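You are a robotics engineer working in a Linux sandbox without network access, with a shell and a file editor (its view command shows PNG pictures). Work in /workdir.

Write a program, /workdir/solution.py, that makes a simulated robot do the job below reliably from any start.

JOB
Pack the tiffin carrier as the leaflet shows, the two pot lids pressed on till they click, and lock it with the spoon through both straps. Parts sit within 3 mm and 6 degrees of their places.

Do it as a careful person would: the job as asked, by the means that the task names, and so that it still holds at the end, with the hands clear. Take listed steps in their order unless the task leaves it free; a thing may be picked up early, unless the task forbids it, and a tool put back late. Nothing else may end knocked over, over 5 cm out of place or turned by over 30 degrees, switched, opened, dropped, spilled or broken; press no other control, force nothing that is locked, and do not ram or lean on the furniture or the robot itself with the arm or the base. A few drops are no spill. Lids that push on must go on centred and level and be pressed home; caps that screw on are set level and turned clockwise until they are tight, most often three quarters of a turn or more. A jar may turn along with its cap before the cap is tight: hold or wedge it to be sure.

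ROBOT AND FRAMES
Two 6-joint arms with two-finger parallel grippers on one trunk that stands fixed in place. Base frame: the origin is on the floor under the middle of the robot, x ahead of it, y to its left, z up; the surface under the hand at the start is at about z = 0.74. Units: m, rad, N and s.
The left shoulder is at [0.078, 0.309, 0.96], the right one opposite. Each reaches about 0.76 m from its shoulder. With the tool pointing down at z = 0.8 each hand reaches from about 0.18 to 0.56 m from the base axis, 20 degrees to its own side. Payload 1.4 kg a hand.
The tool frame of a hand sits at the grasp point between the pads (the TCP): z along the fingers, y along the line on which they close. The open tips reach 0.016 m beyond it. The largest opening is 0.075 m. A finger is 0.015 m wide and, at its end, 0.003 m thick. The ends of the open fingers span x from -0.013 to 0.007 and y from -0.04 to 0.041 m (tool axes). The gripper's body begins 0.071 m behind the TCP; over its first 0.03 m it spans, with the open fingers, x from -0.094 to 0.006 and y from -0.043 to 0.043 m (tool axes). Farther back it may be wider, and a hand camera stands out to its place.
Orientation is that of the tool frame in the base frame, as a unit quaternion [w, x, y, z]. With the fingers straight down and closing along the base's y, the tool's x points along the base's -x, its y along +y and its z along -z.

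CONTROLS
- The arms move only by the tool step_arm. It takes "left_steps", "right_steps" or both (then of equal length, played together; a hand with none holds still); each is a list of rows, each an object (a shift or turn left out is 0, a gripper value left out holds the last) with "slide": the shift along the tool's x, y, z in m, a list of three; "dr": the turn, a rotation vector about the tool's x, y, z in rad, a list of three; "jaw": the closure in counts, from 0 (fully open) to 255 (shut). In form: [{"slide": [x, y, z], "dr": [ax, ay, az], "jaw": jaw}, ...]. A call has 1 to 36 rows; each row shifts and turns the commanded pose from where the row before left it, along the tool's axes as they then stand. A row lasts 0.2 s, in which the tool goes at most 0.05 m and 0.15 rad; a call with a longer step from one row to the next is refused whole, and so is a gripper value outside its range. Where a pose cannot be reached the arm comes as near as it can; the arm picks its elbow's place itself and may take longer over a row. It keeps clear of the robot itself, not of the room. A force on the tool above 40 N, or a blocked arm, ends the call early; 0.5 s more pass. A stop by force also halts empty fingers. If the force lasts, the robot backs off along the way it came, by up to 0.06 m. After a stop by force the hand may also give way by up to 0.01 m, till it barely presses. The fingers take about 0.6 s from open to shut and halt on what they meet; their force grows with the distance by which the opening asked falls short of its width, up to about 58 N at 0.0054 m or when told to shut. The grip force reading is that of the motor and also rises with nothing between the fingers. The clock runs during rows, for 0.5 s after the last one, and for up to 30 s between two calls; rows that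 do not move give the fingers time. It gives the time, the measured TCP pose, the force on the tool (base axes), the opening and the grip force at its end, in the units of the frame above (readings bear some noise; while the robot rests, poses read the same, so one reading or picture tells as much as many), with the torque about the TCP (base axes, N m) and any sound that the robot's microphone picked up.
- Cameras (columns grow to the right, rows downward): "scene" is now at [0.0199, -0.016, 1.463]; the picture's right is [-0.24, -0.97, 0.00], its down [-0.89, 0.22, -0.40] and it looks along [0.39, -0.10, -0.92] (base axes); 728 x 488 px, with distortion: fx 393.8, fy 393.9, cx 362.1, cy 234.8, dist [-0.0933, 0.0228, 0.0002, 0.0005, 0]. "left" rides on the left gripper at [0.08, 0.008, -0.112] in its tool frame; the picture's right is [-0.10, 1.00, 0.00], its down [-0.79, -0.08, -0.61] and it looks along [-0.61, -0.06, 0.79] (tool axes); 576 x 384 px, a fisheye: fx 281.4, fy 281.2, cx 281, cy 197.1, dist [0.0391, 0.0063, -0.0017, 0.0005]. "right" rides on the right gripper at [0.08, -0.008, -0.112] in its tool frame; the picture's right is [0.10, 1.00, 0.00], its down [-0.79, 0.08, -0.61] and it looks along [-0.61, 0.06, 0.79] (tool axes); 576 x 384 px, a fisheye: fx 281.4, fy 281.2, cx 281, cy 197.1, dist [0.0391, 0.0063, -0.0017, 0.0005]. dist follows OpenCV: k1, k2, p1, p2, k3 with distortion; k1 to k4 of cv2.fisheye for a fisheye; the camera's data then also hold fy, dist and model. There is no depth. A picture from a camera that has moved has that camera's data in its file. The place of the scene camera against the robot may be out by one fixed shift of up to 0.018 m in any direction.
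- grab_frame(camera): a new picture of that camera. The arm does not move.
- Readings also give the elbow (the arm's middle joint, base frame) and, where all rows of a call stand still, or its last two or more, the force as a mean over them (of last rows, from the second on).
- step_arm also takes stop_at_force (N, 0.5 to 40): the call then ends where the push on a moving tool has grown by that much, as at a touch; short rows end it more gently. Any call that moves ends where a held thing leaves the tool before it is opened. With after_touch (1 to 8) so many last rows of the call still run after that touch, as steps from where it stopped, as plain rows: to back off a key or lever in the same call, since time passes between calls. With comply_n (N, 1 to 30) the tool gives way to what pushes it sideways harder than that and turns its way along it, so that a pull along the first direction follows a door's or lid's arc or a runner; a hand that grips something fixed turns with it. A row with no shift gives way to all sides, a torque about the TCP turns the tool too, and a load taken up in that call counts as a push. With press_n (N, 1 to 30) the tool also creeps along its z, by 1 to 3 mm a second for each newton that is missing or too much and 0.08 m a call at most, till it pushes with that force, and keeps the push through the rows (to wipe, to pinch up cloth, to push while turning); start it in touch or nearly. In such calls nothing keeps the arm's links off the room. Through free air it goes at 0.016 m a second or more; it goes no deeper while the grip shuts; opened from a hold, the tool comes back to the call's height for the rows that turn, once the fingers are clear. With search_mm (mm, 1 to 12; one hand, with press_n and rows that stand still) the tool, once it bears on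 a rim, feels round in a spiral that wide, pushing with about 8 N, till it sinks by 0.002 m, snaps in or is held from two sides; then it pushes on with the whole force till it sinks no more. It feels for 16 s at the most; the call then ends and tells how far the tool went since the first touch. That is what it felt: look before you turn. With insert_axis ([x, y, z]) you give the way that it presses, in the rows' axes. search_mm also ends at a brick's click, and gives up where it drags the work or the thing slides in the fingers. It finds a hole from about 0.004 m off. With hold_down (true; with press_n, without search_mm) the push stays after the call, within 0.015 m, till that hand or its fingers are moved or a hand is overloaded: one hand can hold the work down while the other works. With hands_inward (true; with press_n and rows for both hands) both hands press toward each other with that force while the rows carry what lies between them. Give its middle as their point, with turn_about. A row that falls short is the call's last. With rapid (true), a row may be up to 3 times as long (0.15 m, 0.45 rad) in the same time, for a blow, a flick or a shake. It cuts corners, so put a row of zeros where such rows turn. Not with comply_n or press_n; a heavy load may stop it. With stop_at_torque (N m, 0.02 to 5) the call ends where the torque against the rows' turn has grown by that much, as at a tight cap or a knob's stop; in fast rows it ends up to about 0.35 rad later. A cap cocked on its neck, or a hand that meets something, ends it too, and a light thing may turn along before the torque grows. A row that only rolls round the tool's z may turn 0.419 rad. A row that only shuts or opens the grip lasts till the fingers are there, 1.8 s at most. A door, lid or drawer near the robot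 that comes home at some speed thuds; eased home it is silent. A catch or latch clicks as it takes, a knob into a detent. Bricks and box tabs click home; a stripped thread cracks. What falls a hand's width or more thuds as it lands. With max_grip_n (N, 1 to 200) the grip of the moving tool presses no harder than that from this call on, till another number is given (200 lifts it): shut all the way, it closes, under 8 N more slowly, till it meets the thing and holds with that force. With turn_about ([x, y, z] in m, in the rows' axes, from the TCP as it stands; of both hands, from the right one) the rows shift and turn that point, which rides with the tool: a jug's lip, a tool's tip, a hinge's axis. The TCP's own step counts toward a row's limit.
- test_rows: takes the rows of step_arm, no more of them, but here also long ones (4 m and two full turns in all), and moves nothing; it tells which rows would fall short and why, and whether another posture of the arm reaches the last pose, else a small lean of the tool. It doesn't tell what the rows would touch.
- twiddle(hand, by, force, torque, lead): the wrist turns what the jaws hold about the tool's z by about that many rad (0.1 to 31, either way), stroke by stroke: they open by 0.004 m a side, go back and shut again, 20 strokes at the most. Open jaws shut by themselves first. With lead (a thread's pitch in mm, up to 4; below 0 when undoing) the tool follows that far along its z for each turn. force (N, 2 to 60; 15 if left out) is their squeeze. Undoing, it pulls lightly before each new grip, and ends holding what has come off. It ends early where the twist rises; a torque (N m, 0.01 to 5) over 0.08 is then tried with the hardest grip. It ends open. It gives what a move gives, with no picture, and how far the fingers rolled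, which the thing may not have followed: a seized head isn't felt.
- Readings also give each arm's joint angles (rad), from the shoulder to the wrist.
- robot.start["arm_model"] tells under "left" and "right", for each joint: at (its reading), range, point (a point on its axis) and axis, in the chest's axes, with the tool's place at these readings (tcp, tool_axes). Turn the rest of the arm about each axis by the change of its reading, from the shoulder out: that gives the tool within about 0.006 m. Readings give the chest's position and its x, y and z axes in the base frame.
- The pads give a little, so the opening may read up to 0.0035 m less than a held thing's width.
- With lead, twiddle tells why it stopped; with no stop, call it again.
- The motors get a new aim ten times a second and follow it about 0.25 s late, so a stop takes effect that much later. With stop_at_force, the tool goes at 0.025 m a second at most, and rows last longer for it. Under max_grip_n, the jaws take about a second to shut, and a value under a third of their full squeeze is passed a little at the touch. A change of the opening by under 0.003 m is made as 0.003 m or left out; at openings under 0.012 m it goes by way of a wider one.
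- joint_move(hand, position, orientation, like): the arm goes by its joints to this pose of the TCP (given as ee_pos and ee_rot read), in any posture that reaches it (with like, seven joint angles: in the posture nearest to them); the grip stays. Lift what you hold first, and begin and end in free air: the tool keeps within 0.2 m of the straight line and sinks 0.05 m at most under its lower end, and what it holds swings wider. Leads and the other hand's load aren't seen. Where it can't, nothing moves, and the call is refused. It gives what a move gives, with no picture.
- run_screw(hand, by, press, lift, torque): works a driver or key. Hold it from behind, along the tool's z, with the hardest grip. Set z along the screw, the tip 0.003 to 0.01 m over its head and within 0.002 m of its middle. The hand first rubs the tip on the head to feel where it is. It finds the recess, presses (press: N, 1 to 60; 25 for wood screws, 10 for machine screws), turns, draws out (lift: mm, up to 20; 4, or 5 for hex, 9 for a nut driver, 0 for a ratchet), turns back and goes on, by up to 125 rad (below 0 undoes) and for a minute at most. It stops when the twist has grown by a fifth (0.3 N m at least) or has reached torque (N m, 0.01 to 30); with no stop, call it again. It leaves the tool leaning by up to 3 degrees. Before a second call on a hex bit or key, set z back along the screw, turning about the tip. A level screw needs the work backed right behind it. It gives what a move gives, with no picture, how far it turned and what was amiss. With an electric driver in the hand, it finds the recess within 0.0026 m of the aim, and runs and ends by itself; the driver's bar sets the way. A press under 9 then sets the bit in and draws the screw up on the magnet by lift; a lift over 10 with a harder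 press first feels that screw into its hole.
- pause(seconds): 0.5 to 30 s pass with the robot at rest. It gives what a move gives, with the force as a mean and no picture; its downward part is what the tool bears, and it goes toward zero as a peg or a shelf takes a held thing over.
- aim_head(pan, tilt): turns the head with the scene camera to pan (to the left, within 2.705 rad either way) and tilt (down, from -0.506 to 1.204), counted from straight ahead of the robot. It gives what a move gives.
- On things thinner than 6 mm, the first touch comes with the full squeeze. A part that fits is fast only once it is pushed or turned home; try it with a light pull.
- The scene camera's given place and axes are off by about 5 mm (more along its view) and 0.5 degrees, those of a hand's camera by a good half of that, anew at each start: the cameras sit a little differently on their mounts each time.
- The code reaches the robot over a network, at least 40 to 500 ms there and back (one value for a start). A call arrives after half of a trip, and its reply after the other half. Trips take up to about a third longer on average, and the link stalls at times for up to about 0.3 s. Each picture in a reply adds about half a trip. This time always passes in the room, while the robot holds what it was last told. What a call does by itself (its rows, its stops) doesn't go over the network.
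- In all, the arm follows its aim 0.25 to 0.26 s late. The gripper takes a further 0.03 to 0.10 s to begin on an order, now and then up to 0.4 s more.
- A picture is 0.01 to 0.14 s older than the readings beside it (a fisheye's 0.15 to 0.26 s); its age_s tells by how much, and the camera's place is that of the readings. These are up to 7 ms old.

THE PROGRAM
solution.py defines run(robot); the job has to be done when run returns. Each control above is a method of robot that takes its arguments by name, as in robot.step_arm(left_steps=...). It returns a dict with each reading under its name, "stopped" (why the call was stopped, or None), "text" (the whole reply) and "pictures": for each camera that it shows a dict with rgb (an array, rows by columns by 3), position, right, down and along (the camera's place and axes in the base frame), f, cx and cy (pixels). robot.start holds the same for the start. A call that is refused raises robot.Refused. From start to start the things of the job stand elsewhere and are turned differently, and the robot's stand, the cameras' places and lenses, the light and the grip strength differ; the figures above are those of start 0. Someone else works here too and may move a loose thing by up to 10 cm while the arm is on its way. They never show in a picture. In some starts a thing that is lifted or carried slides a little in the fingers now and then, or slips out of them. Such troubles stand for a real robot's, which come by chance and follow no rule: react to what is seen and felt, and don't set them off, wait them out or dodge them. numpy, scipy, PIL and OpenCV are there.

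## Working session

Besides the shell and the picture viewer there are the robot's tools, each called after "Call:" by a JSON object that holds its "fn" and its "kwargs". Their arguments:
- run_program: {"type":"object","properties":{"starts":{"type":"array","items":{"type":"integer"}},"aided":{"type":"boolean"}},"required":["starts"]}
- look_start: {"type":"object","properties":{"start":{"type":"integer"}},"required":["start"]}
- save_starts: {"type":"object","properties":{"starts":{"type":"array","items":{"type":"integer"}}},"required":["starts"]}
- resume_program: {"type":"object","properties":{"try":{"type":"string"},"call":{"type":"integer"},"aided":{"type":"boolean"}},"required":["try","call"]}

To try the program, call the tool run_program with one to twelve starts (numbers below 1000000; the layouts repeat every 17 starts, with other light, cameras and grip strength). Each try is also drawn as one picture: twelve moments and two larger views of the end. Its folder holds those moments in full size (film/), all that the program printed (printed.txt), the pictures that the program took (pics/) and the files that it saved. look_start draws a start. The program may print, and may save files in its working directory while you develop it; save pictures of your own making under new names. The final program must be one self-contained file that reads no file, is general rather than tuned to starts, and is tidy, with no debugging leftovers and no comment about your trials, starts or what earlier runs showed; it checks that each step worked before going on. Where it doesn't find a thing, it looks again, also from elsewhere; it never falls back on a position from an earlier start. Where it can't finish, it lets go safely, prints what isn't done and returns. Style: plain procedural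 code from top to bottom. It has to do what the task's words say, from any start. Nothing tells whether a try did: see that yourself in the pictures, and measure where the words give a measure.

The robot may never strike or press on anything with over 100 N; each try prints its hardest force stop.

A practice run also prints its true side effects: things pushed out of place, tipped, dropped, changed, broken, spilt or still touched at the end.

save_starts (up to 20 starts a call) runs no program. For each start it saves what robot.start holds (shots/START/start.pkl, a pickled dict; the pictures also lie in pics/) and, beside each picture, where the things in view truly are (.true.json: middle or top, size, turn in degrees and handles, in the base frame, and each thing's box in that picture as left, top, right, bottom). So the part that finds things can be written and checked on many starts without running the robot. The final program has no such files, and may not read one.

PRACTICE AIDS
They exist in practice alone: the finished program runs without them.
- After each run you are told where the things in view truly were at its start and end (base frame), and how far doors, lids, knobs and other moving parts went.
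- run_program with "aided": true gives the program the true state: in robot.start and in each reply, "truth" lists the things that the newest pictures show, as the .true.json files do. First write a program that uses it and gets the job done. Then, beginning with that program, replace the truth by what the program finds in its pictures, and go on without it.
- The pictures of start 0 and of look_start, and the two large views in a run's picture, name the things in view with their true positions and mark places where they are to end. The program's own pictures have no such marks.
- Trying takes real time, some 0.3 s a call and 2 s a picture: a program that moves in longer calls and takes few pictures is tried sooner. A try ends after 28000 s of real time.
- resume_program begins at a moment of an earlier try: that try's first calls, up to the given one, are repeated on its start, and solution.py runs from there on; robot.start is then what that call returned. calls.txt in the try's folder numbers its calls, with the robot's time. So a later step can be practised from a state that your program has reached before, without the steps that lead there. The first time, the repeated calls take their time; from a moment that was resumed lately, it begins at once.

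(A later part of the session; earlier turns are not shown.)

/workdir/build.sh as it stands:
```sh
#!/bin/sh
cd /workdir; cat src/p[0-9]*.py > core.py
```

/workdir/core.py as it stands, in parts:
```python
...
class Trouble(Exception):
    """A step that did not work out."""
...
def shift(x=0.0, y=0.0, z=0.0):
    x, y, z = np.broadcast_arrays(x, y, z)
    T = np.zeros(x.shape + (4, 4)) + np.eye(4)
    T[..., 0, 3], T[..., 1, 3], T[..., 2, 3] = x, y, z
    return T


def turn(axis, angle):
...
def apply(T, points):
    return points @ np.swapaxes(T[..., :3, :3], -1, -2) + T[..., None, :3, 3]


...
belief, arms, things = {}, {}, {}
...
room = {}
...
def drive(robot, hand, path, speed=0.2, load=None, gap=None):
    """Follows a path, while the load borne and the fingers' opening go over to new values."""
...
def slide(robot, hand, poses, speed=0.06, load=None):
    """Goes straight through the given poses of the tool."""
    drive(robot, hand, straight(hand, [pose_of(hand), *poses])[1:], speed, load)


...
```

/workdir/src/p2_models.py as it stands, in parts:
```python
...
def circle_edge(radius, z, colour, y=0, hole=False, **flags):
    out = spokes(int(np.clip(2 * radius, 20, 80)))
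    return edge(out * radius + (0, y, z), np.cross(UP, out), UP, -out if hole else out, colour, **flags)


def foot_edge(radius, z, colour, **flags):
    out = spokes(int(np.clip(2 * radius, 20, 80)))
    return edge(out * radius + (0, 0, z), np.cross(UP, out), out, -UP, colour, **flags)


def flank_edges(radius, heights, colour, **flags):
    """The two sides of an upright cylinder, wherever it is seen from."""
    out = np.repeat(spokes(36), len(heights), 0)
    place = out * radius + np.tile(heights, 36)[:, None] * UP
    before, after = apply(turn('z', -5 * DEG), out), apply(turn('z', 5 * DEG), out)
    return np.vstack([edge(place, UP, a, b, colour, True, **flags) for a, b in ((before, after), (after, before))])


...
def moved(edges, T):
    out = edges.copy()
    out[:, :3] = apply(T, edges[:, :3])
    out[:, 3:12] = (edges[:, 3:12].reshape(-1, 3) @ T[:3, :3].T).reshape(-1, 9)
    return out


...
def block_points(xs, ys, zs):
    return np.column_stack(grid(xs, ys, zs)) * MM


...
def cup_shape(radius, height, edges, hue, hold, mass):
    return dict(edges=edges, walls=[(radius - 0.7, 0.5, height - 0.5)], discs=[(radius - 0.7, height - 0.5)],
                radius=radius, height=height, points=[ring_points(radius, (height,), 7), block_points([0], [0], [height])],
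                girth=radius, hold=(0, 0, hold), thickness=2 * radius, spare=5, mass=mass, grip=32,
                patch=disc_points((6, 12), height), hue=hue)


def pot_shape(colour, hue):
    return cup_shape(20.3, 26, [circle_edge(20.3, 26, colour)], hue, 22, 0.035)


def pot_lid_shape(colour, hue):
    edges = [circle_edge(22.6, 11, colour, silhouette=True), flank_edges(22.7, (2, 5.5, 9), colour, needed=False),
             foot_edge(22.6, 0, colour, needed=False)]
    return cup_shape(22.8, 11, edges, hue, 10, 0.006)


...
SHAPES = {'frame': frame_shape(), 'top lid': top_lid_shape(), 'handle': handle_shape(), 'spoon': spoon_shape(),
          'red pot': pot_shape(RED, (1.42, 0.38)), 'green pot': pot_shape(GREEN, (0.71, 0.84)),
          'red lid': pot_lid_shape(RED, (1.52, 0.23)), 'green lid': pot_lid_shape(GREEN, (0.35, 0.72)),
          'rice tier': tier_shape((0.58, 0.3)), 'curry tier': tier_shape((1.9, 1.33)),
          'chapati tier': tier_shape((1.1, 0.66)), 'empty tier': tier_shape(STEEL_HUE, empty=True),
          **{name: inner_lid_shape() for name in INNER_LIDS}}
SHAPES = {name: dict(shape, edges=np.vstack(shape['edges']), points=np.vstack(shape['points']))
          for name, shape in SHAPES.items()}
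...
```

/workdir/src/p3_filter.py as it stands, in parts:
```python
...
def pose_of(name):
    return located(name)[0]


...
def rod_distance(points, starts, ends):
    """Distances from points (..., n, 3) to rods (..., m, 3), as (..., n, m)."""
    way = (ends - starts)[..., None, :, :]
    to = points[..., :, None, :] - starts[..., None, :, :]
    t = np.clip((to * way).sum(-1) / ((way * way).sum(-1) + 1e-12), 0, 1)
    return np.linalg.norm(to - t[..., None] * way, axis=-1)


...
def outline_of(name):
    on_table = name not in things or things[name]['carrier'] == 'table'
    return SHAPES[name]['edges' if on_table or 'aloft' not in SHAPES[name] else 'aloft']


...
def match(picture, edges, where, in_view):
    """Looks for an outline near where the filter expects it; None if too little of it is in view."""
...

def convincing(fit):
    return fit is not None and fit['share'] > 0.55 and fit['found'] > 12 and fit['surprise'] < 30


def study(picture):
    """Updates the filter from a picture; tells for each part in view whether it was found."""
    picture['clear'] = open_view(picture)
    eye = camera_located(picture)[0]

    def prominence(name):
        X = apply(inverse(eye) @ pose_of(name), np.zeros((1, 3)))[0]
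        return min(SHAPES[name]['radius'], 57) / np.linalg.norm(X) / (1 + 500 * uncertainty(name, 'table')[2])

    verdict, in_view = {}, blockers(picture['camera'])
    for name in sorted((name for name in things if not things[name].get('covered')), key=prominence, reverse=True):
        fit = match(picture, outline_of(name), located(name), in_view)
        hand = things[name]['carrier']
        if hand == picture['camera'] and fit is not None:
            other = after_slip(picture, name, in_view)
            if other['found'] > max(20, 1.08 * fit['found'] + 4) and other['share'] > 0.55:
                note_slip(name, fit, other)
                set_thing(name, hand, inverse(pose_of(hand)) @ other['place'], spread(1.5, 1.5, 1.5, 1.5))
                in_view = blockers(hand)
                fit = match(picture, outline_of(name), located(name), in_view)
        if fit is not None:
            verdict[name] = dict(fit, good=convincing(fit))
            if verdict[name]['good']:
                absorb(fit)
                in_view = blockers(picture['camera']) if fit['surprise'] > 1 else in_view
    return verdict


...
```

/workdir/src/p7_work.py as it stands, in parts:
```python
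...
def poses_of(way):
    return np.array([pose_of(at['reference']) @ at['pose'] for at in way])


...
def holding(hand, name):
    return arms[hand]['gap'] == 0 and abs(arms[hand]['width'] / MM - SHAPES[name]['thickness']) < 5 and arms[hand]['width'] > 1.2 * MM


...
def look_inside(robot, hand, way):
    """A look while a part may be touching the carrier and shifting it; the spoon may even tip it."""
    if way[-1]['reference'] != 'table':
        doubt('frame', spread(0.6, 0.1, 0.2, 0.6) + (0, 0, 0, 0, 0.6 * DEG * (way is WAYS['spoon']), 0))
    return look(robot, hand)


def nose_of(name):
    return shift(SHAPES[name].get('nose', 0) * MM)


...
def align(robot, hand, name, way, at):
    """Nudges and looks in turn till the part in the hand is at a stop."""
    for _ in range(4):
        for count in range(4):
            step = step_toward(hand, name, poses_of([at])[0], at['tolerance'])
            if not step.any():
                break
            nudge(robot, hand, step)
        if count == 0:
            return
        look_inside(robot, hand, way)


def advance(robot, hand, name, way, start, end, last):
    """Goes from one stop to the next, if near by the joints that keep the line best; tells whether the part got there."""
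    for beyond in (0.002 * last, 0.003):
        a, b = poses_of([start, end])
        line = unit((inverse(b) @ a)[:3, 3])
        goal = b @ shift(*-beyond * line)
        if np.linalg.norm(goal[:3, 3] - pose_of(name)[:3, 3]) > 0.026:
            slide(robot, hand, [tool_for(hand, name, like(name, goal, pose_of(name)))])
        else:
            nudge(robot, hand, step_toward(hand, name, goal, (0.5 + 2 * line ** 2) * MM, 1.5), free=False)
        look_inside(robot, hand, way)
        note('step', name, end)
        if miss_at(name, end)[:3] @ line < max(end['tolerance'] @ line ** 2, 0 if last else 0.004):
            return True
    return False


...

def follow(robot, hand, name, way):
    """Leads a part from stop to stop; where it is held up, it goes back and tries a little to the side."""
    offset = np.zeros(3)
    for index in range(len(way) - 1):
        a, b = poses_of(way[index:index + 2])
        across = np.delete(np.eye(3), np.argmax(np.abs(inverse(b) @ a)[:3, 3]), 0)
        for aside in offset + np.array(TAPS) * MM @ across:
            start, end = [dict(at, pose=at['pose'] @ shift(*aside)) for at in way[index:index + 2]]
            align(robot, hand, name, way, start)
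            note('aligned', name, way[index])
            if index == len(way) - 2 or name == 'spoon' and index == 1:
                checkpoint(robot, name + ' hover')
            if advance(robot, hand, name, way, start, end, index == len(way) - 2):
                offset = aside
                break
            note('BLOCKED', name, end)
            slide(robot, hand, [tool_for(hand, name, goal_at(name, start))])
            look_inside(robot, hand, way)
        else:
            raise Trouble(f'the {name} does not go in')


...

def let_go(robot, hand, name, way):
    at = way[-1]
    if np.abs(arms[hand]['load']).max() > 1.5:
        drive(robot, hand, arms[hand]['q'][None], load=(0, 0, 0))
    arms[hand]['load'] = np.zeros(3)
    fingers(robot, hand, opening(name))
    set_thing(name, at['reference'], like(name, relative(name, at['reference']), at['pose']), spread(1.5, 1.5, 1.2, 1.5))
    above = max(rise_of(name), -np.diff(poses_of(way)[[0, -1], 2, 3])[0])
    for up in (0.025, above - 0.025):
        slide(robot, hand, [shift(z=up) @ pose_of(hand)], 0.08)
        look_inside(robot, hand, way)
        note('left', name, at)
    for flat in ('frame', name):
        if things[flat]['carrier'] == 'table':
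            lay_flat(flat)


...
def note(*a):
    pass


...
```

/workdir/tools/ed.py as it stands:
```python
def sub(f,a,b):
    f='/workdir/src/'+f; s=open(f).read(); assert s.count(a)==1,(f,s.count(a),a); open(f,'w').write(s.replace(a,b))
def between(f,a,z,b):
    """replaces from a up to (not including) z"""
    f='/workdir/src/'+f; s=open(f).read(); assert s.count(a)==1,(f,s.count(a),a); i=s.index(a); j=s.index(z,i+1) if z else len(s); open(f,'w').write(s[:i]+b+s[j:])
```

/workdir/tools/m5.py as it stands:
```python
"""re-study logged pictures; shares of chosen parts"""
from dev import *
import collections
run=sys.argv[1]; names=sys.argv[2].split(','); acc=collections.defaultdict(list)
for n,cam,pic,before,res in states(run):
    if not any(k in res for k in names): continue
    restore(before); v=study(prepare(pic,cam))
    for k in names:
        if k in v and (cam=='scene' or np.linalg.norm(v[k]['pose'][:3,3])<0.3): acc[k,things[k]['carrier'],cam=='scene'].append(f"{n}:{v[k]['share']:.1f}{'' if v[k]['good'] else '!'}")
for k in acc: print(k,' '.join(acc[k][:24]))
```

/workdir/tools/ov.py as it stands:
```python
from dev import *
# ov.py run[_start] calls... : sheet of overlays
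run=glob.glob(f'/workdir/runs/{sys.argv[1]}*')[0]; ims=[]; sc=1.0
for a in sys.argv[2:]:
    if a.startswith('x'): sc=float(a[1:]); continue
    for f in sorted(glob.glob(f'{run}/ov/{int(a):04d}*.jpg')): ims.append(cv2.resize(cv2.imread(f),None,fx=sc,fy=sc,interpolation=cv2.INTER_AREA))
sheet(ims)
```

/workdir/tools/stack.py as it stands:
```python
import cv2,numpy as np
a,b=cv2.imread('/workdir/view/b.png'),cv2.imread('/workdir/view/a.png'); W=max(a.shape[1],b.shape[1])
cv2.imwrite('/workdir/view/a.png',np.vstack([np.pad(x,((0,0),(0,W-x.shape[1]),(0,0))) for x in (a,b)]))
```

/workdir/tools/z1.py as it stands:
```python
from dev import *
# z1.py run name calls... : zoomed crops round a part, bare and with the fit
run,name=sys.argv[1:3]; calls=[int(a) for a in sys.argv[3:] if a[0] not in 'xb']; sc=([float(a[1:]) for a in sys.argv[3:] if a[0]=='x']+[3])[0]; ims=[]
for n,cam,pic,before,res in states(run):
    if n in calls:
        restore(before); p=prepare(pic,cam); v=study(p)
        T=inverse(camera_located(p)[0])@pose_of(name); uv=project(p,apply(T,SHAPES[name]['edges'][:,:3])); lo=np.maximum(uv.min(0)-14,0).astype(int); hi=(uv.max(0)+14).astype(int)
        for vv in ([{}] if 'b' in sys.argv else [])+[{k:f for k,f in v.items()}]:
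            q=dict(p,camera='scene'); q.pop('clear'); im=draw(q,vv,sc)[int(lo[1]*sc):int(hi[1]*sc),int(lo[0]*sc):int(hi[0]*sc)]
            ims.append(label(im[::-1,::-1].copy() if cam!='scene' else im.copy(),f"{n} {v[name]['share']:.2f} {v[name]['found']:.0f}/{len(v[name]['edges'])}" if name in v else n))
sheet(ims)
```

View /workdir/view/a.png

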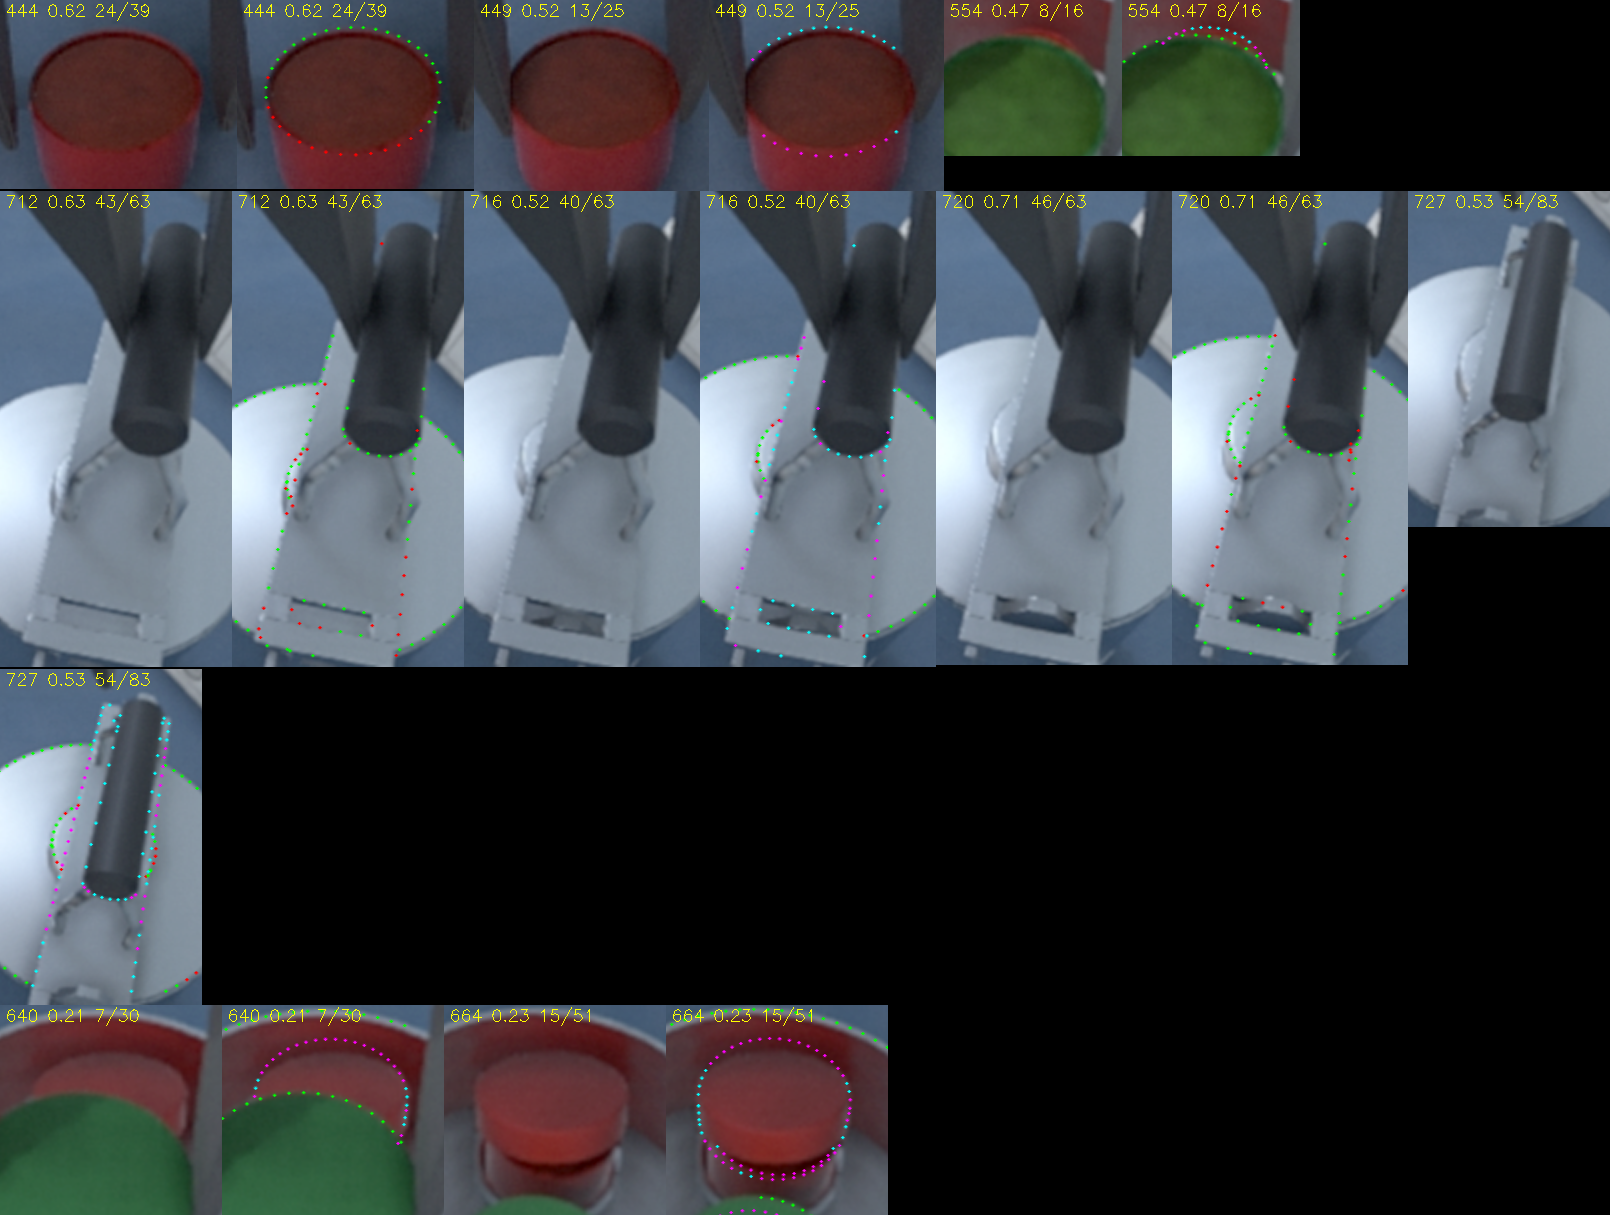

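```bash
cd /workdir/tools && python - <<'EOF'
from ed import *
f='p2_models.py'
sub(f,'''    return cup_shape(20.3, 26, [circle_edge(20.3, 26, colour)], hue, 22, 0.035)
''','''    """The glossy wall mirrors what is around it; only the rim has the pot's colour for sure."""
    rim = circle_edge(20.3, 26, colour)
    edges = [circle_edge(20.3, 26, colour, silhouette=True), foot_edge(20.3, 26, colour, needed=False),
             flank_edges(19.95, range(4, 25, 4), colour, needed=False)]
    return dict(cup_shape(20.3, 26, edges, hue, 22, 0.035), aloft=np.vstack([rim, moved(rim, turn('z', np.pi / 40))]))
''')
f='p3_filter.py'
sub(f,'''def convincing(fit):
    return fit is not None and fit['share'] > 0.55 and''','''def convincing(fit, share=0.55):
    return fit is not None and fit['share'] > share and''')
sub(f,"good=convincing(fit))","good=convincing(fit, 0.55 if outline_of(name) is SHAPES[name]['edges'] else 0.4))")
sub(f,"other['found'] > max(20, 1.08 * fit['found'] + 4) and","other['found'] > 1.08 * fit['found'] + 9 and")
EOF
cd .. && ./build.sh && echo '{"run": "017_start32", "call": 565}' > resume.json; cd tools; python m5.py 017 "red pot,green pot" | grep -v table | cut -c1-200
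```

```text
('red pot', 'left', False) 449:0.6 452:0.5 454:0.6 456:0.7
('red pot', 'right', False) 475:1.0 478:0.9 480:0.7 482:0.7 484:1.0 488:0.9 490:1.0 495:1.0 498:1.0 500:0.8 502:0.7 504:0.8 506:0.9 509:1.0 511:0.9
('red pot', 'empty tier', False) 514:0.9 516:1.0 554:0.5 556:0.6 558:0.6 560:0.6 563:0.6 565:1.0 580:0.9 582:0.5! 644:0.1! 646:0.5 648:0.5 650:0.6 652:0.1! 654:0.2! 656:0.6 658:0.4! 662:0.5 664:0.1!
('green pot', 'left', False) 526:0.5 529:0.5 531:0.6 533:0.6
('red pot', 'empty tier', True) 539:0.8 566:0.8 617:0.6 618:0.5 625:0.9 626:0.6 665:0.6!
('green pot', 'right', False) 549:0.8 552:0.7 554:0.6 556:1.0 558:1.0 560:0.9
('green pot', 'empty tier', False) 563:0.9 565:0.9 580:0.4 582:0.5 584:0.5 586:0.7 588:0.7 590:0.8 592:0.8 594:0.7 596:0.7 598:0.8 600:0.6 604:0.6 606:0.6 640:0.5 642:0.4 650:0.3! 656:0.0! 658:0.0! 66
('green pot', 'empty tier', True) 566:0.8 607:0.4! 617:0.8 618:0.8 625:0.8 626:0.8 665:0.3!
```

Call:
{"fn": "resume_program", "kwargs": {"try": "017_start32", "call": 565}}

```text
start 32: the program ran to its end; ended at 1291 s after 236 calls; force stops 1, the hardest at 40 N; side effects: tf chutney lid is still touched; tf top is still touched; tf pickle lid is still touched; picture: runs/018_start32/film.png
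truly, at the start (base frame, m): tiffin frame middle [0.41, -0.107, 0.854], turned -89.0 degrees; rice tier middle [0.499, 0.051, 0.765], turned -82.0 degrees; inner lid middle [0.342, -0.262, 0.747], turned -84.0 degrees; curry tier middle [0.547, 0.224, 0.765], turned 147.0 degrees; inner lid middle [0.448, -0.412, 0.747], turned -99.0 degrees; chapati tier middle [0.325, 0.088, 0.765], turned -88.0 degrees; inner lid middle [0.525, -0.255, 0.747], turned -75.0 degrees; empty tier middle [0.298, 0.243, 0.765], turned -86.0 degrees; green chutney pot middle [0.405, 0.313, 0.753], turned -127.0 degrees; red pickle pot middle [0.478, 0.368, 0.753], turned 135.0 degrees; top lid middle [0.466, -0.548, 0.75], turned -97.0 degrees; carrying handle middle [0.268, -0.071, 0.764], turned -94.0 degrees; locking spoon middle [0.624, -0.439, 0.756], turned -126.0 degrees; green pot lid middle [0.241, -0.38, 0.745], turned 113.0 degrees; red pot lid middle [0.211, -0.206, 0.745], turned 174.0 degrees; gauge tube middle [0.49, 0.47, 0.822], turned -90.0 degrees
truly, at the end (base frame, m): tiffin frame middle [0.36, -0.092, 0.864], turned -127.0 degrees; rice tier middle [0.366, -0.106, 0.781], turned -126.0 degrees; curry tier middle [0.363, -0.097, 0.825], turned 54.0 degrees; chapati tier middle [0.359, -0.088, 0.869], turned -127.0 degrees; empty tier middle [0.356, -0.08, 0.913], turned -127.0 degrees; green chutney pot middle [0.337, -0.065, 0.906], turned 85.0 degrees; red pickle pot middle [0.376, -0.094, 0.914], turned -158.0 degrees; top lid middle [0.466, -0.548, 0.75], turned -97.0 degrees; carrying handle middle [0.268, -0.071, 0.764], turned -94.0 degrees; locking spoon middle [0.624, -0.439, 0.756], turned -126.0 degrees; green pot lid middle [0.337, -0.064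, 0.916], turned -173.0 degrees; red pot lid middle [0.375, -0.092, 0.924], turned 25.0 degrees; tiffin leaflet middle [0.719, -0.1, 0.873], turned -90.0 degrees; sealing ring middle [0.345, 0.48, 0.745], turned -90.0 degrees
   SLIP green lid 18 31 [ 5.1  0.4 -4.4 -0.5  7.3  0.1]
Mishap with the green lid: the green lid does not click.
===== green lid right 1.4 lean 0 [ 0.  0. 19.] green pot [ 352.5 -106.4]
core.Trouble: the right hand was stopped: stopped in row 11 (right hand): the force on the tool passed its limit at 40 N (the readings are from after the stop); the commanded pose is now the measured
```

```bash
cd /workdir && cat > tools/tr.sh <<'EOF'
#!/bin/sh
# tr.sh run from to [m]: trace between calls
f=$(ls -d /workdir/runs/$1*)/trace.txt
awk -v a=$2 -v b=$3 -v m=$4 '{ if (match($0,/\[[0-9]+\]/)) n=substr($0,RSTART+1,RLENGTH-2)+0; if (n>=a && n<=b && (m=="m" || $1 !~ /^m\[/ || $0 ~ /heard/)) print }' $f | sed 's/bias \[[^]]*\] //; s/ +-\[.*//; s/ rows / /' | cut -c1-150
EOF
chmod +x tools/tr.sh; tools/tr.sh 018 580 700
```

```text
   p[580] right empr:0.96/1 frae:0.96/0 redd:0.89/0 gret!:0.26/1 redt:0.79/2
  aligned[580] red lid @red p 0,66: [-0.5 -1.1 -1.6 -0.6 -0.3 0.0]
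   p[582] right empr:0.92/0 frae:0.89/1 redd:0.94/0 gret!:0.23/1
  step[582] red lid @red p 0,30: [-0.5 -0.5 0.6 -0.5 -0.2 0.0]
  aligned[582] red lid @red p 0,30: [-0.5 -0.5 0.6 -0.5 -0.2 0.0]
 == checkpoint red_lid_hover at call 582
   p[584] right empr:0.97/0 frae:0.89/1 redd:1.00/0 gret:0.67/14
  step[584] red lid @red p 0,19: [0.1 -0.6 -1.3 -0.2 -0.1 0.0]
  press 8[585] red lid @red p 0,19: [0.5 0.4 -0.7 0.2 -0.1 -0.0]
  press 14[586] red lid @red p 0,19: [0.1 1.4 0.2 0.8 -0.1 -0.0]
  press 19[587] red lid @red p 0,19: [0.6 2.4 0.7 1.1 -0.2 -0.0]
   m[588] t=1025 r 6 miss [-1 2 2 -4 -1 2] w 44.5 F [-0.8 -0.9 21.1] heard: snap
  press 24[588] red lid @red p 0,19: [0.4 3.9 0.9 1.5 -0.1 -0.0]
   p[592] right empr:1.00/1 frae:0.96/1 redt!:0.17/7 gret:0.68/1 redd:1.00/0
  left[592] red lid @red p 0,19: [-0.3 -0.9 -2.9 -0.1 -0.4 0.0]
   p[594] right empr:0.96/1 frae:0.96/0 redd:1.00/1 gret:0.69/1 redt!:0.14/6
  left[594] red lid @red p 0,19: [-0.3 -0.8 -2.9 -0.4 -0.5 0.0]
 == checkpoint errand at call 594
   p[595] scene empr:0.85/0 frae:0.88/2 gret!:0.52/0 redt:0.87/1 redd!:0.57/0
===== green lid right 1.4 lean 0 [ 0.  0. 19.] green pot [ 352.5 -106.4]
   p[597] right 
   p[599] right 
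   p[601] right 
   p[603] right gred:0.94/0
   p[606] right gred:0.94/0
  in hand [ 2.  -0.  -0.7 -0.5  0.5  0. ] 0.0445
   p[609] right empr:1.00/7 frae:0.97/0 gred:1.00/0 gret!:0.36/1 redd:0.80/2
  aligned[609] green lid @green 0,66: [-0.8 0.7 -0.2 -0.6 -0.5 0.0]
   SLIP green lid 18 31 [ 5.1  0.4 -4.4 -0.5  7.3  0.1]
   p[611] right empr:0.90/0 frae:0.97/0 gret!:0.04/0 redd:0.82/2 gred:1.00/0
  step[611] green lid @green 0,30: [-1.0 5.7 -4.1 -7.1 -0.7 0.0]
   p[616] right empr:1.00/9 frae:0.92/7 redd:0.88/4 gret!:0.12/0 gred:1.00/0
   p[621] right empr:0.98/4 frae:0.85/10 redd:0.86/2 gred:0.95/0 gret!:0.07/0
   p[626] right empr:0.89/4 frae!:0.32/3 redd:1.00/3 gred:0.89/0 gret!:0.10/0
   p[631] right empr:0.96/3 frae!:0.15/0 redd:1.00/2 gret!:0.05/0 gred:0.89/0
  aligned[631] green lid @green 0,30: [-3.4 3.5 1.5 0.4 0.7 0.0]
 == checkpoint green_lid_hover at call 631
   p[633] right empr:0.81/1 frae!:0.25/1 redd:0.65/0 gret!:0.08/0 gred:0.89/0
  step[633] green lid @green 0,19: [-4.3 5.3 6.6 0.2 -0.2 -0.0]
   p[635] right empr:0.98/1 frae!:0.15/0 redd:1.00/0 gret!:0.18/0 gred:0.94/1
  step[635] green lid @green 0,19: [-1.6 4.7 5.9 0.2 1.1 0.0]
  BLOCKED[635] green lid @green 0,19: [-1.6 4.7 5.9 0.2 1.1 0.0]
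   p[637] right empr:0.96/1 frae!:0.14/0 redd!:1.00/0 gret!:0.19/0 gred:0.89/0
   p[642] right empr:0.89/1 frae!:0.24/1 redd:0.68/1 gred:0.89/0 gret!:0.06/0
   p[647] right empr:0.96/1 frae!:0.15/0 redd:1.00/1 gred:0.95/0 gret!:0.09/0
   p[652] right empr:0.98/1 frae!:0.21/0 redd:1.00/1 gred:0.95/0 gret!:0.19/0
   p[657] right empr:0.91/1 frae!:0.25/1 redd!:0.61/0 gred:0.89/0 gret!:0.16/0
  aligned[657] green lid @green 0,30: [1.0 3.4 1.2 0.8 -0.7 -0.0]
 == checkpoint green_lid_hover at call 657
   p[659] right empr:0.98/1 frae!:0.15/0 redd:1.00/0 gret!:0.12/0 gred:0.94/2
  step[659] green lid @green 1,19: [1.3 4.7 6.2 0.7 -0.5 -0.0]
   p[661] right empr:0.96/1 frae!:0.14/0 redd:1.00/0 gret!:0.07/0 gred:1.00/0
  step[661] green lid @green 1,19: [2.2 4.6 4.8 0.1 -1.4 -0.0]
  BLOCKED[661] green lid @green 1,19: [2.2 4.6 4.8 0.1 -1.4 -0.0]
   p[663] right empr:0.98/0 frae!:0.13/0 redd:1.00/0 gred:0.95/1 gret!:0.05/0
   p[668] right empr:0.94/1 frae!:0.17/0 gred:1.00/2 gret!:0.11/0
   p[673] right empr:0.96/1 frae!:0.14/1 gred:1.00/0 gret!:0.12/0
   p[678] right empr:1.00/0 frae!:0.16/0 redd!:1.00/0 gred:1.00/0 gret!:0.12/0
   p[683] right empr:0.93/1 frae!:0.14/1 redd:1.00/1 gred:0.89/1 gret!:0.05/0
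  aligned[683] green lid @green 0,30: [-3.7 4.7 0.8 1.3 0.2 0.0]
 == checkpoint green_lid_hover at call 683
   p[685] right empr:0.94/2 frae!:0.14/1 gret!:0.20/0 gred:1.00/1
  step[685] green lid @green 0,19: [-1.0 6.6 4.7 1.5 -0.2 -0.0]
   p[687] right empr:0.94/1 frae!:0.14/0 gret!:0.16/0 gred:0.94/0
  step[687] green lid @green 0,19: [-1.8 7.0 4.2 0.8 -0.4 -0.0]
  BLOCKED[687] green lid @green 0,19: [-1.8 7.0 4.2 0.8 -0.4 -0.0]
   p[689] right empr:0.94/2 frae!:0.11/0 gred:1.00/0 gret!:0.12/0
   p[694] right empr:0.96/1 frae!:0.24/2 redd!:0.64/2 gred:0.89/1 gret!:0.12/0
   p[699] right empr:0.97/1 frae!:0.16/0 redd:0.91/2 gred:0.95/0 gret!:0.04/0
```

```bash
cd /workdir/tools && python z1.py 018 "green lid" 606 609 611 616 b x3; cp ../view/a.png ../view/b.png; python ov.py 018 611 626 x0.9; python stack.py; ./tr.sh 018 609 617 m
```

```text
   SLIP green lid 18 31 [ 5.1  0.4 -4.4 -0.5  7.3  0.1]
   p[609] right empr:1.00/7 frae:0.97/0 gred:1.00/0 gret!:0.36/1 redd:0.80/2
  aligned[609] green lid @green 0,66: [-0.8 0.7 -0.2 -0.6 -0.5 0.0]
   m[610] t=1071 r 11 miss [-2 4 -9 5 -3 -1] w 44.5 F [3.4 0.3 0.1]
   SLIP green lid 18 31 [ 5.1  0.4 -4.4 -0.5  7.3  0.1]
   p[611] right empr:0.90/0 frae:0.97/0 gret!:0.04/0 redd:0.82/2 gred:1.00/0
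  step[611] green lid @green 0,30: [-1.0 5.7 -4.1 -7.1 -0.7 0.0]
   m[612] t=1073 r 6 miss [-2 3 0 -4 12 -0] w 44.5 F [-0.1 -0.5 -0.4]
   m[613] t=1075 r 4 miss [-1 5 -14 5 11 0] w 44.5 F [2.6 1.9 1.1]
   m[614] t=1076 r 3 miss [-1 -4 -0 -4 12 3] w 44.5 F [0.3 -1.4 0.4]
   m[615] t=1077 r 3 miss [-0 -1 0 -5 11 2] w 44.5 F [-2.3 -1.9 0.6]
   p[616] right empr:1.00/9 frae:0.92/7 redd:0.88/4 gret!:0.12/0 gred:1.00/0
   m[617] t=1079 r 3 miss [-1 -1 -1 -6 15 1] w 44.5 F [-0.9 -2.2 -0.1]
```

View /workdir/view/a.png

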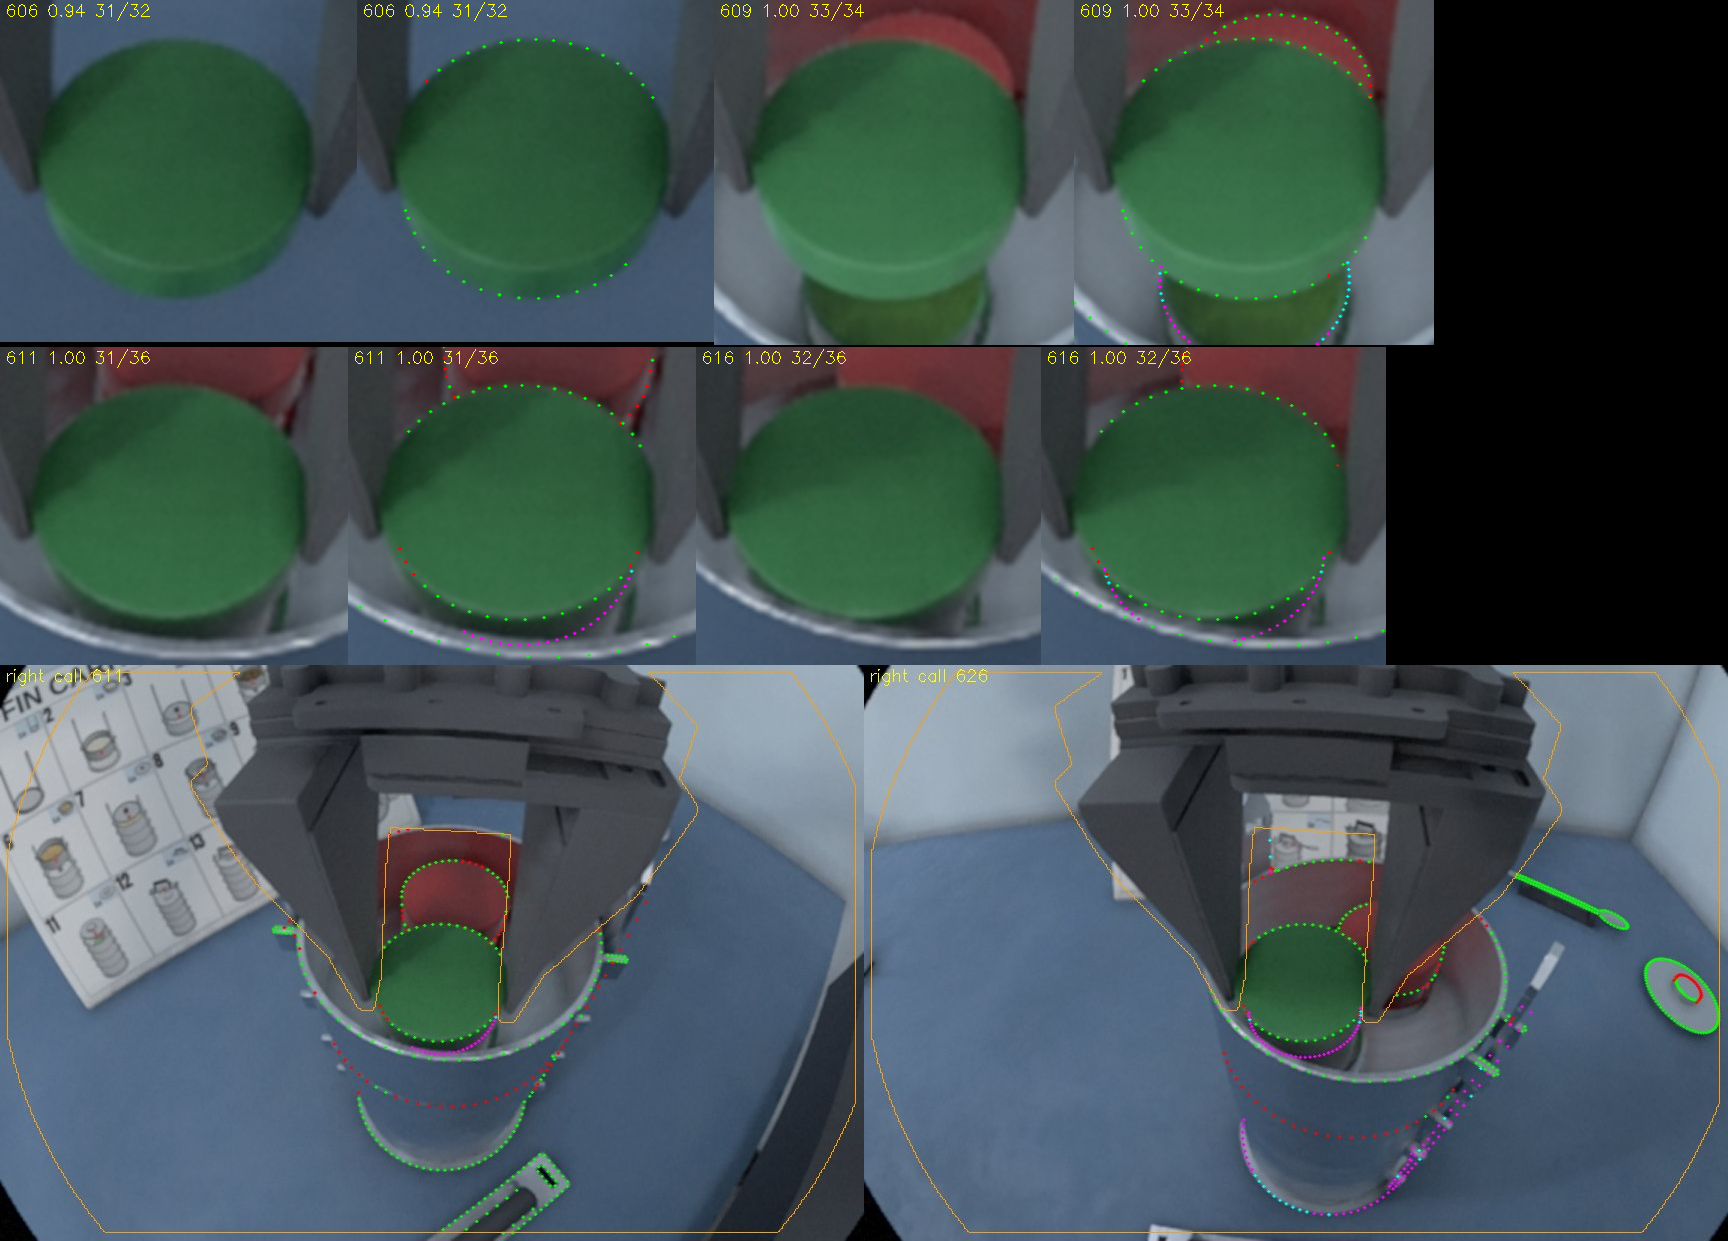

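```bash
cd /workdir/tools && python - <<'EOF'
from ed import *
f='p2_models.py'
sub(f,"             foot_edge(22.6, 0, colour, needed=False)]","             foot_edge(22.6, 0, colour, needed=False), foot_edge(22.7, 10.8, colour, needed=False)]")
f='p7_work.py'
sub(f,'''        if count == 0:
            return
        look_inside(robot, hand, way)
''','''        if count == 0:
            return
        look_inside(robot, hand, way)
        if way[-1]['reference'] != 'table' and np.linalg.norm(strap_tips() - room['tips'], axis=1).max() > 0.007:
            raise Trouble('the carrier is being pushed')
''')
sub(f,'''def nose_of(name):''','''def strap_tips():
    return apply(pose_of('frame'), block_points((-60, 60), (0,), (215,)))


def nose_of(name):''')
between(f,"    follow(robot, hand, name, way)\n    if 'pot'","def let_go",'''    room['tips'], arms[hand]['clicked'] = strap_tips(), False
    try:
        follow(robot, hand, name, way)
        if 'pot' in way[-1]['reference']:
            press(robot, hand, name, way)
    except Trouble:
        back_out(robot, hand, name, way)
        raise


def press(robot, hand, name, way):
    """Presses a pot's lid harder and harder, till it clicks."""
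    for force in (8, 14, 19, 24, 29, 34):
        if not arms[hand]['clicked']:
            drive(robot, hand, arms[hand]['q'][None], 0.02, (0, 0, force))
            note(f'press {force}', name, way[-1])
    drive(robot, hand, arms[hand]['q'][None], load=(0, 0, 0))
    if not arms[hand]['clicked']:
        raise Trouble(f'the {name} does not click')


def back_out(robot, hand, name, way):
    """Goes back along a way to its first stop, without turning the hand."""
    places, here = poses_of(way)[:, :3, 3], pose_of(name)[:3, 3]
    passed = np.argmin(rod_distance(here[None], places[:-1], places[1:]))
    slide(robot, hand, [shift(*place - here) @ pose_of(hand) for place in places[passed::-1]], 0.04)


''')
sub(f,'''        note('step', name, end)
''','''        note('step', name, end)
        if not holding(hand, name):
            raise Trouble(f'the {name} has slipped out')
''')
EOF
cd .. && ./build.sh && echo '{"run": "018_start32", "call": 594}' > resume.json; cd tools; python m5.py 018 "green lid" | grep -v table | cut -c1-200 | head
```

```text
   SLIP green lid 21 34 [-3.3 -0.4  1.7 -0.  -9.  -0.1]
('green lid', 'right', False) 603:1.0 606:0.9 609:1.0 611:1.0 616:1.0 621:0.9 626:0.9 631:0.9 633:0.9 635:0.9 637:0.9 642:0.9 647:0.9 652:0.9 657:0.9 659:0.9 661:1.0 663:0.9 668:0.9 673:1.0 678:1.0 68
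```

Call:
{"fn": "resume_program", "kwargs": {"try": "018_start32", "call": 594}}

```text
start 32: the program ran to its end; ended at 1304 s after 149 calls; force stops 0; side effects: none; picture: runs/019_start32/film.png
truly, at the start (base frame, m): tiffin frame middle [0.41, -0.107, 0.854], turned -89.0 degrees; rice tier middle [0.499, 0.051, 0.765], turned -82.0 degrees; inner lid middle [0.342, -0.262, 0.747], turned -84.0 degrees; curry tier middle [0.547, 0.224, 0.765], turned 147.0 degrees; inner lid middle [0.448, -0.412, 0.747], turned -99.0 degrees; chapati tier middle [0.325, 0.088, 0.765], turned -88.0 degrees; inner lid middle [0.525, -0.255, 0.747], turned -75.0 degrees; empty tier middle [0.298, 0.243, 0.765], turned -86.0 degrees; green chutney pot middle [0.405, 0.313, 0.753], turned -127.0 degrees; red pickle pot middle [0.478, 0.368, 0.753], turned 135.0 degrees; top lid middle [0.466, -0.548, 0.75], turned -97.0 degrees; carrying handle middle [0.268, -0.071, 0.764], turned -94.0 degrees; locking spoon middle [0.624, -0.439, 0.756], turned -126.0 degrees; green pot lid middle [0.241, -0.38, 0.745], turned 113.0 degrees; red pot lid middle [0.211, -0.206, 0.745], turned 174.0 degrees; gauge tube middle [0.49, 0.47, 0.822], turned -90.0 degrees
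truly, at the end (base frame, m): tiffin frame middle [0.363, -0.121, 0.854], turned -136.0 degrees; rice tier middle [0.364, -0.12, 0.77], turned -135.0 degrees; curry tier middle [0.364, -0.12, 0.815], turned 45.0 degrees; chapati tier middle [0.363, -0.119, 0.86], turned -136.0 degrees; empty tier middle [0.363, -0.119, 0.905], turned -136.0 degrees; top lid middle [0.363, -0.119, 0.935], turned -43.0 degrees; carrying handle middle [0.362, -0.121, 0.97], turned -135.0 degrees; locking spoon middle [0.621, -0.437, 0.76], turned -124.0 degrees; spoon rest middle [0.626, -0.436, 0.748], turned -126.0 degrees; tiffin leaflet middle [0.719, -0.1, 0.873], turned -90.0 degrees; sealing ring middle [0.345, 0.48, 0.745], turned -90.0 degrees
Mishap with the spoon: the fingers missed the spoon.
  REENTER[728] spoon scene moved [2 -1] turned 2
Mishap with the spoon: the spoon is not where it was.
Mishap with the spoon: the spoon is not where it was.
Mishap with the spoon: the spoon is not where it was.
===== spoon right 1.8 lean 25 [75.2 -1.1 10.1] table [330.  90.]
core.Trouble: the spoon is not where it was
```

```bash
cd /workdir/tools && ./tr.sh 019 605 712 | grep -v "p\[" ; ./tr.sh 019 712 735 m; python ov.py 019 720 722 724 731 x0.9
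```

```text
  in hand [ 2.8 -0.1 -0.1 -1.1 -0.5 -0.2] 0.0445
  aligned[610] green lid @green 0,66: [-0.4 0.6 -0.8 -0.6 -0.1 0.0]
  aligned[612] green lid @green 0,30: [-0.2 -0.3 1.0 0.3 0.4 0.0]
 == checkpoint green_lid_hover at call 612
  BLOCKED[616] green lid @green 0,19: [-0.7 0.5 5.3 0.2 -0.2 -0.0]
  aligned[620] green lid @green 0,30: [1.0 -0.0 0.3 0.5 -0.2 -0.0]
 == checkpoint green_lid_hover at call 620
  press 8[625] green lid @green 0,19: [-0.5 0.7 0.0 -0.0 -1.0 0.0]
  press 14[626] green lid @green 0,19: [-1.0 0.8 -0.1 -0.2 -0.8 0.0]
   m[627] t=1094 r 6 miss [1 0 4 -5 2 0] w 44.5 F [-0.3 0.1 18.9] heard: snap
  press 19[627] green lid @green 0,19: [-1.3 0.1 -0.4 -0.3 -0.6 0.0]
  left[631] green lid @green 0,19: [-0.1 1.2 -2.0 -0.7 0.5 -0.0]
  left[633] green lid @green 0,19: [-0.2 1.4 -2.3 -0.9 0.7 -0.0]
 == checkpoint errand at call 633
===== top lid right 0.1 lean 16 [-2.5  0.  27.2] empty tier [ 370.1 -125.7]
  in hand [ 1.1 -0.   1.2  0.2  0.2  0. ] 0.0386
  aligned[647] top lid @frame 0,240: [-1.0 -3.1 0.7 -0.6 -0.3 0.0]
  aligned[651] top lid @frame 0,204: [0.8 -1.3 -0.5 -0.3 -0.2 0.0]
  aligned[664] top lid @empty 0,55: [-0.5 0.3 0.8 -0.4 0.1 -0.0]
 == checkpoint top_lid_hover at call 664
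  left[669] top lid @empty 0,44: [-0.5 0.2 1.1 -0.0 -0.2 0.0]
  left[671] top lid @empty 0,44: [-0.6 0.2 1.0 -0.0 -0.2 0.0]
 == checkpoint errand at call 671
===== handle right 0.5 lean 20 [-2.5  1.8 47.5] frame [ 369.9 -127.8]
  in hand [-0.6  0.4  0.1  0.2  0.1  0.2] 0.0148
  aligned[689] handle @frame 0,245: [-0.7 -0.3 0.4 -0.1 0.2 -0.3]
  aligned[700] handle @frame 0,231: [0.4 -0.4 0.4 0.4 0.3 0.1]
  aligned[705] handle @frame 0,220: [-1.6 0.8 1.3 0.4 0.4 0.1]
 == checkpoint handle_hover at call 705
  left[710] handle @frame 0,207: [-0.3 -1.0 -0.8 -0.9 -1.3 0.3]
  left[712] handle @frame 0,207: [-0.3 -0.9 -0.8 -0.9 -1.3 0.3]
 == checkpoint errand at call 712
   p[712] right topd:0.97/0 hane!:0.39/3
  left[712] handle @frame 0,207: [-0.3 -0.9 -0.8 -0.9 -1.3 0.3]
 == checkpoint errand at call 712
   p[713] scene topd:0.88/0 hane:0.86/8 frae:0.93/4
===== spoon right 4.1 lean 16 [71.5 -2.5 10.7] frame [ 359.5 -137.6]
   m[714] t=1221 r 25 miss [2 0 2 1 -4 -2] w 40.9 F [-0.1 0.5 0.9]
   p[715] right frae:0.97/1
   m[716] t=1223 r 8 miss [0 2 -2 7 -1 1] w 40.9 F [-0.5 -0.5 1.5]
   p[717] right 
   m[718] t=1226 r 8 miss [-3 2 9 -4 -3 0] w 40.9 F [1.3 -0.2 1.8]
   p[719] right 
   m[720] t=1227 r 3 miss [3 -0 -4 11 -3 0] w 40.9 F [0.1 -0.5 0.0]
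   m[721] t=1229 r 3 miss [2 -1 5 -16 -5 0] w 40.9 F [3.9 -1.1 0.6]
   m[722] t=1230 r 3 miss [3 2 -4 16 6 1] w 40.9 F [-1.7 0.6 -0.6]
   p[723] right 
   m[724] t=1232 r 3 miss [3 -3 -2 15 9 -0] w 5.0 F [1.4 -0.7 -0.3]
Mishap with the spoon: the fingers missed the spoon.
   m[725] t=1233 r 3 miss [3 -3 -2 15 9 -0] w 40.9 F [-0.1 0.1 -0.4]
   m[726] t=1236 r 10 miss [1 -7 13 -8 -1 0] w 40.9 F [0.0 -0.3 -1.1]
   m[727] t=1243 r 30 miss [3 11 -11 4 -1 -5] w 75.0 F [0.9 -1.5 1.1]
   p[728] scene topd:0.95/0 hane:0.87/1 frae:0.90/1 spon!:0.53/0
  REENTER[728] spoon scene moved [2 -1] turned 2
 == checkpoint errand at call 728
   p[729] scene topd:0.93/0 hane:0.83/1 frae:0.90/1
===== spoon right 1.8 lean 25 [75.2 -1.1 10.1] table [330.  90.]
   m[730] t=1257 r 31 miss [-1 1 -5 10 -1 1] w 40.9 F [-2.9 0.6 0.4]
   p[731] right spon!:0.34/2 frae:0.84/0
Mishap with the spoon: the spoon is not where it was.
   m[732] t=1262 r 18 miss [0 -22 160 -27 1 1] w 40.9 F [2.4 0.0 -1.8]
   m[733] t=1269 r 32 miss [2 1 -0 7 0 -2] w 75.0 F [1.0 -0.8 0.9]
   p[734] scene topd:0.95/0 hane:0.87/0 frae:0.90/0
 == checkpoint errand at call 734
   p[735] scene topd:0.93/0 hane:0.83/0 frae:0.93/0
===== spoon right 1.8 lean 25 [75.2 -1.1 10.1] table [330.  90.]
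```

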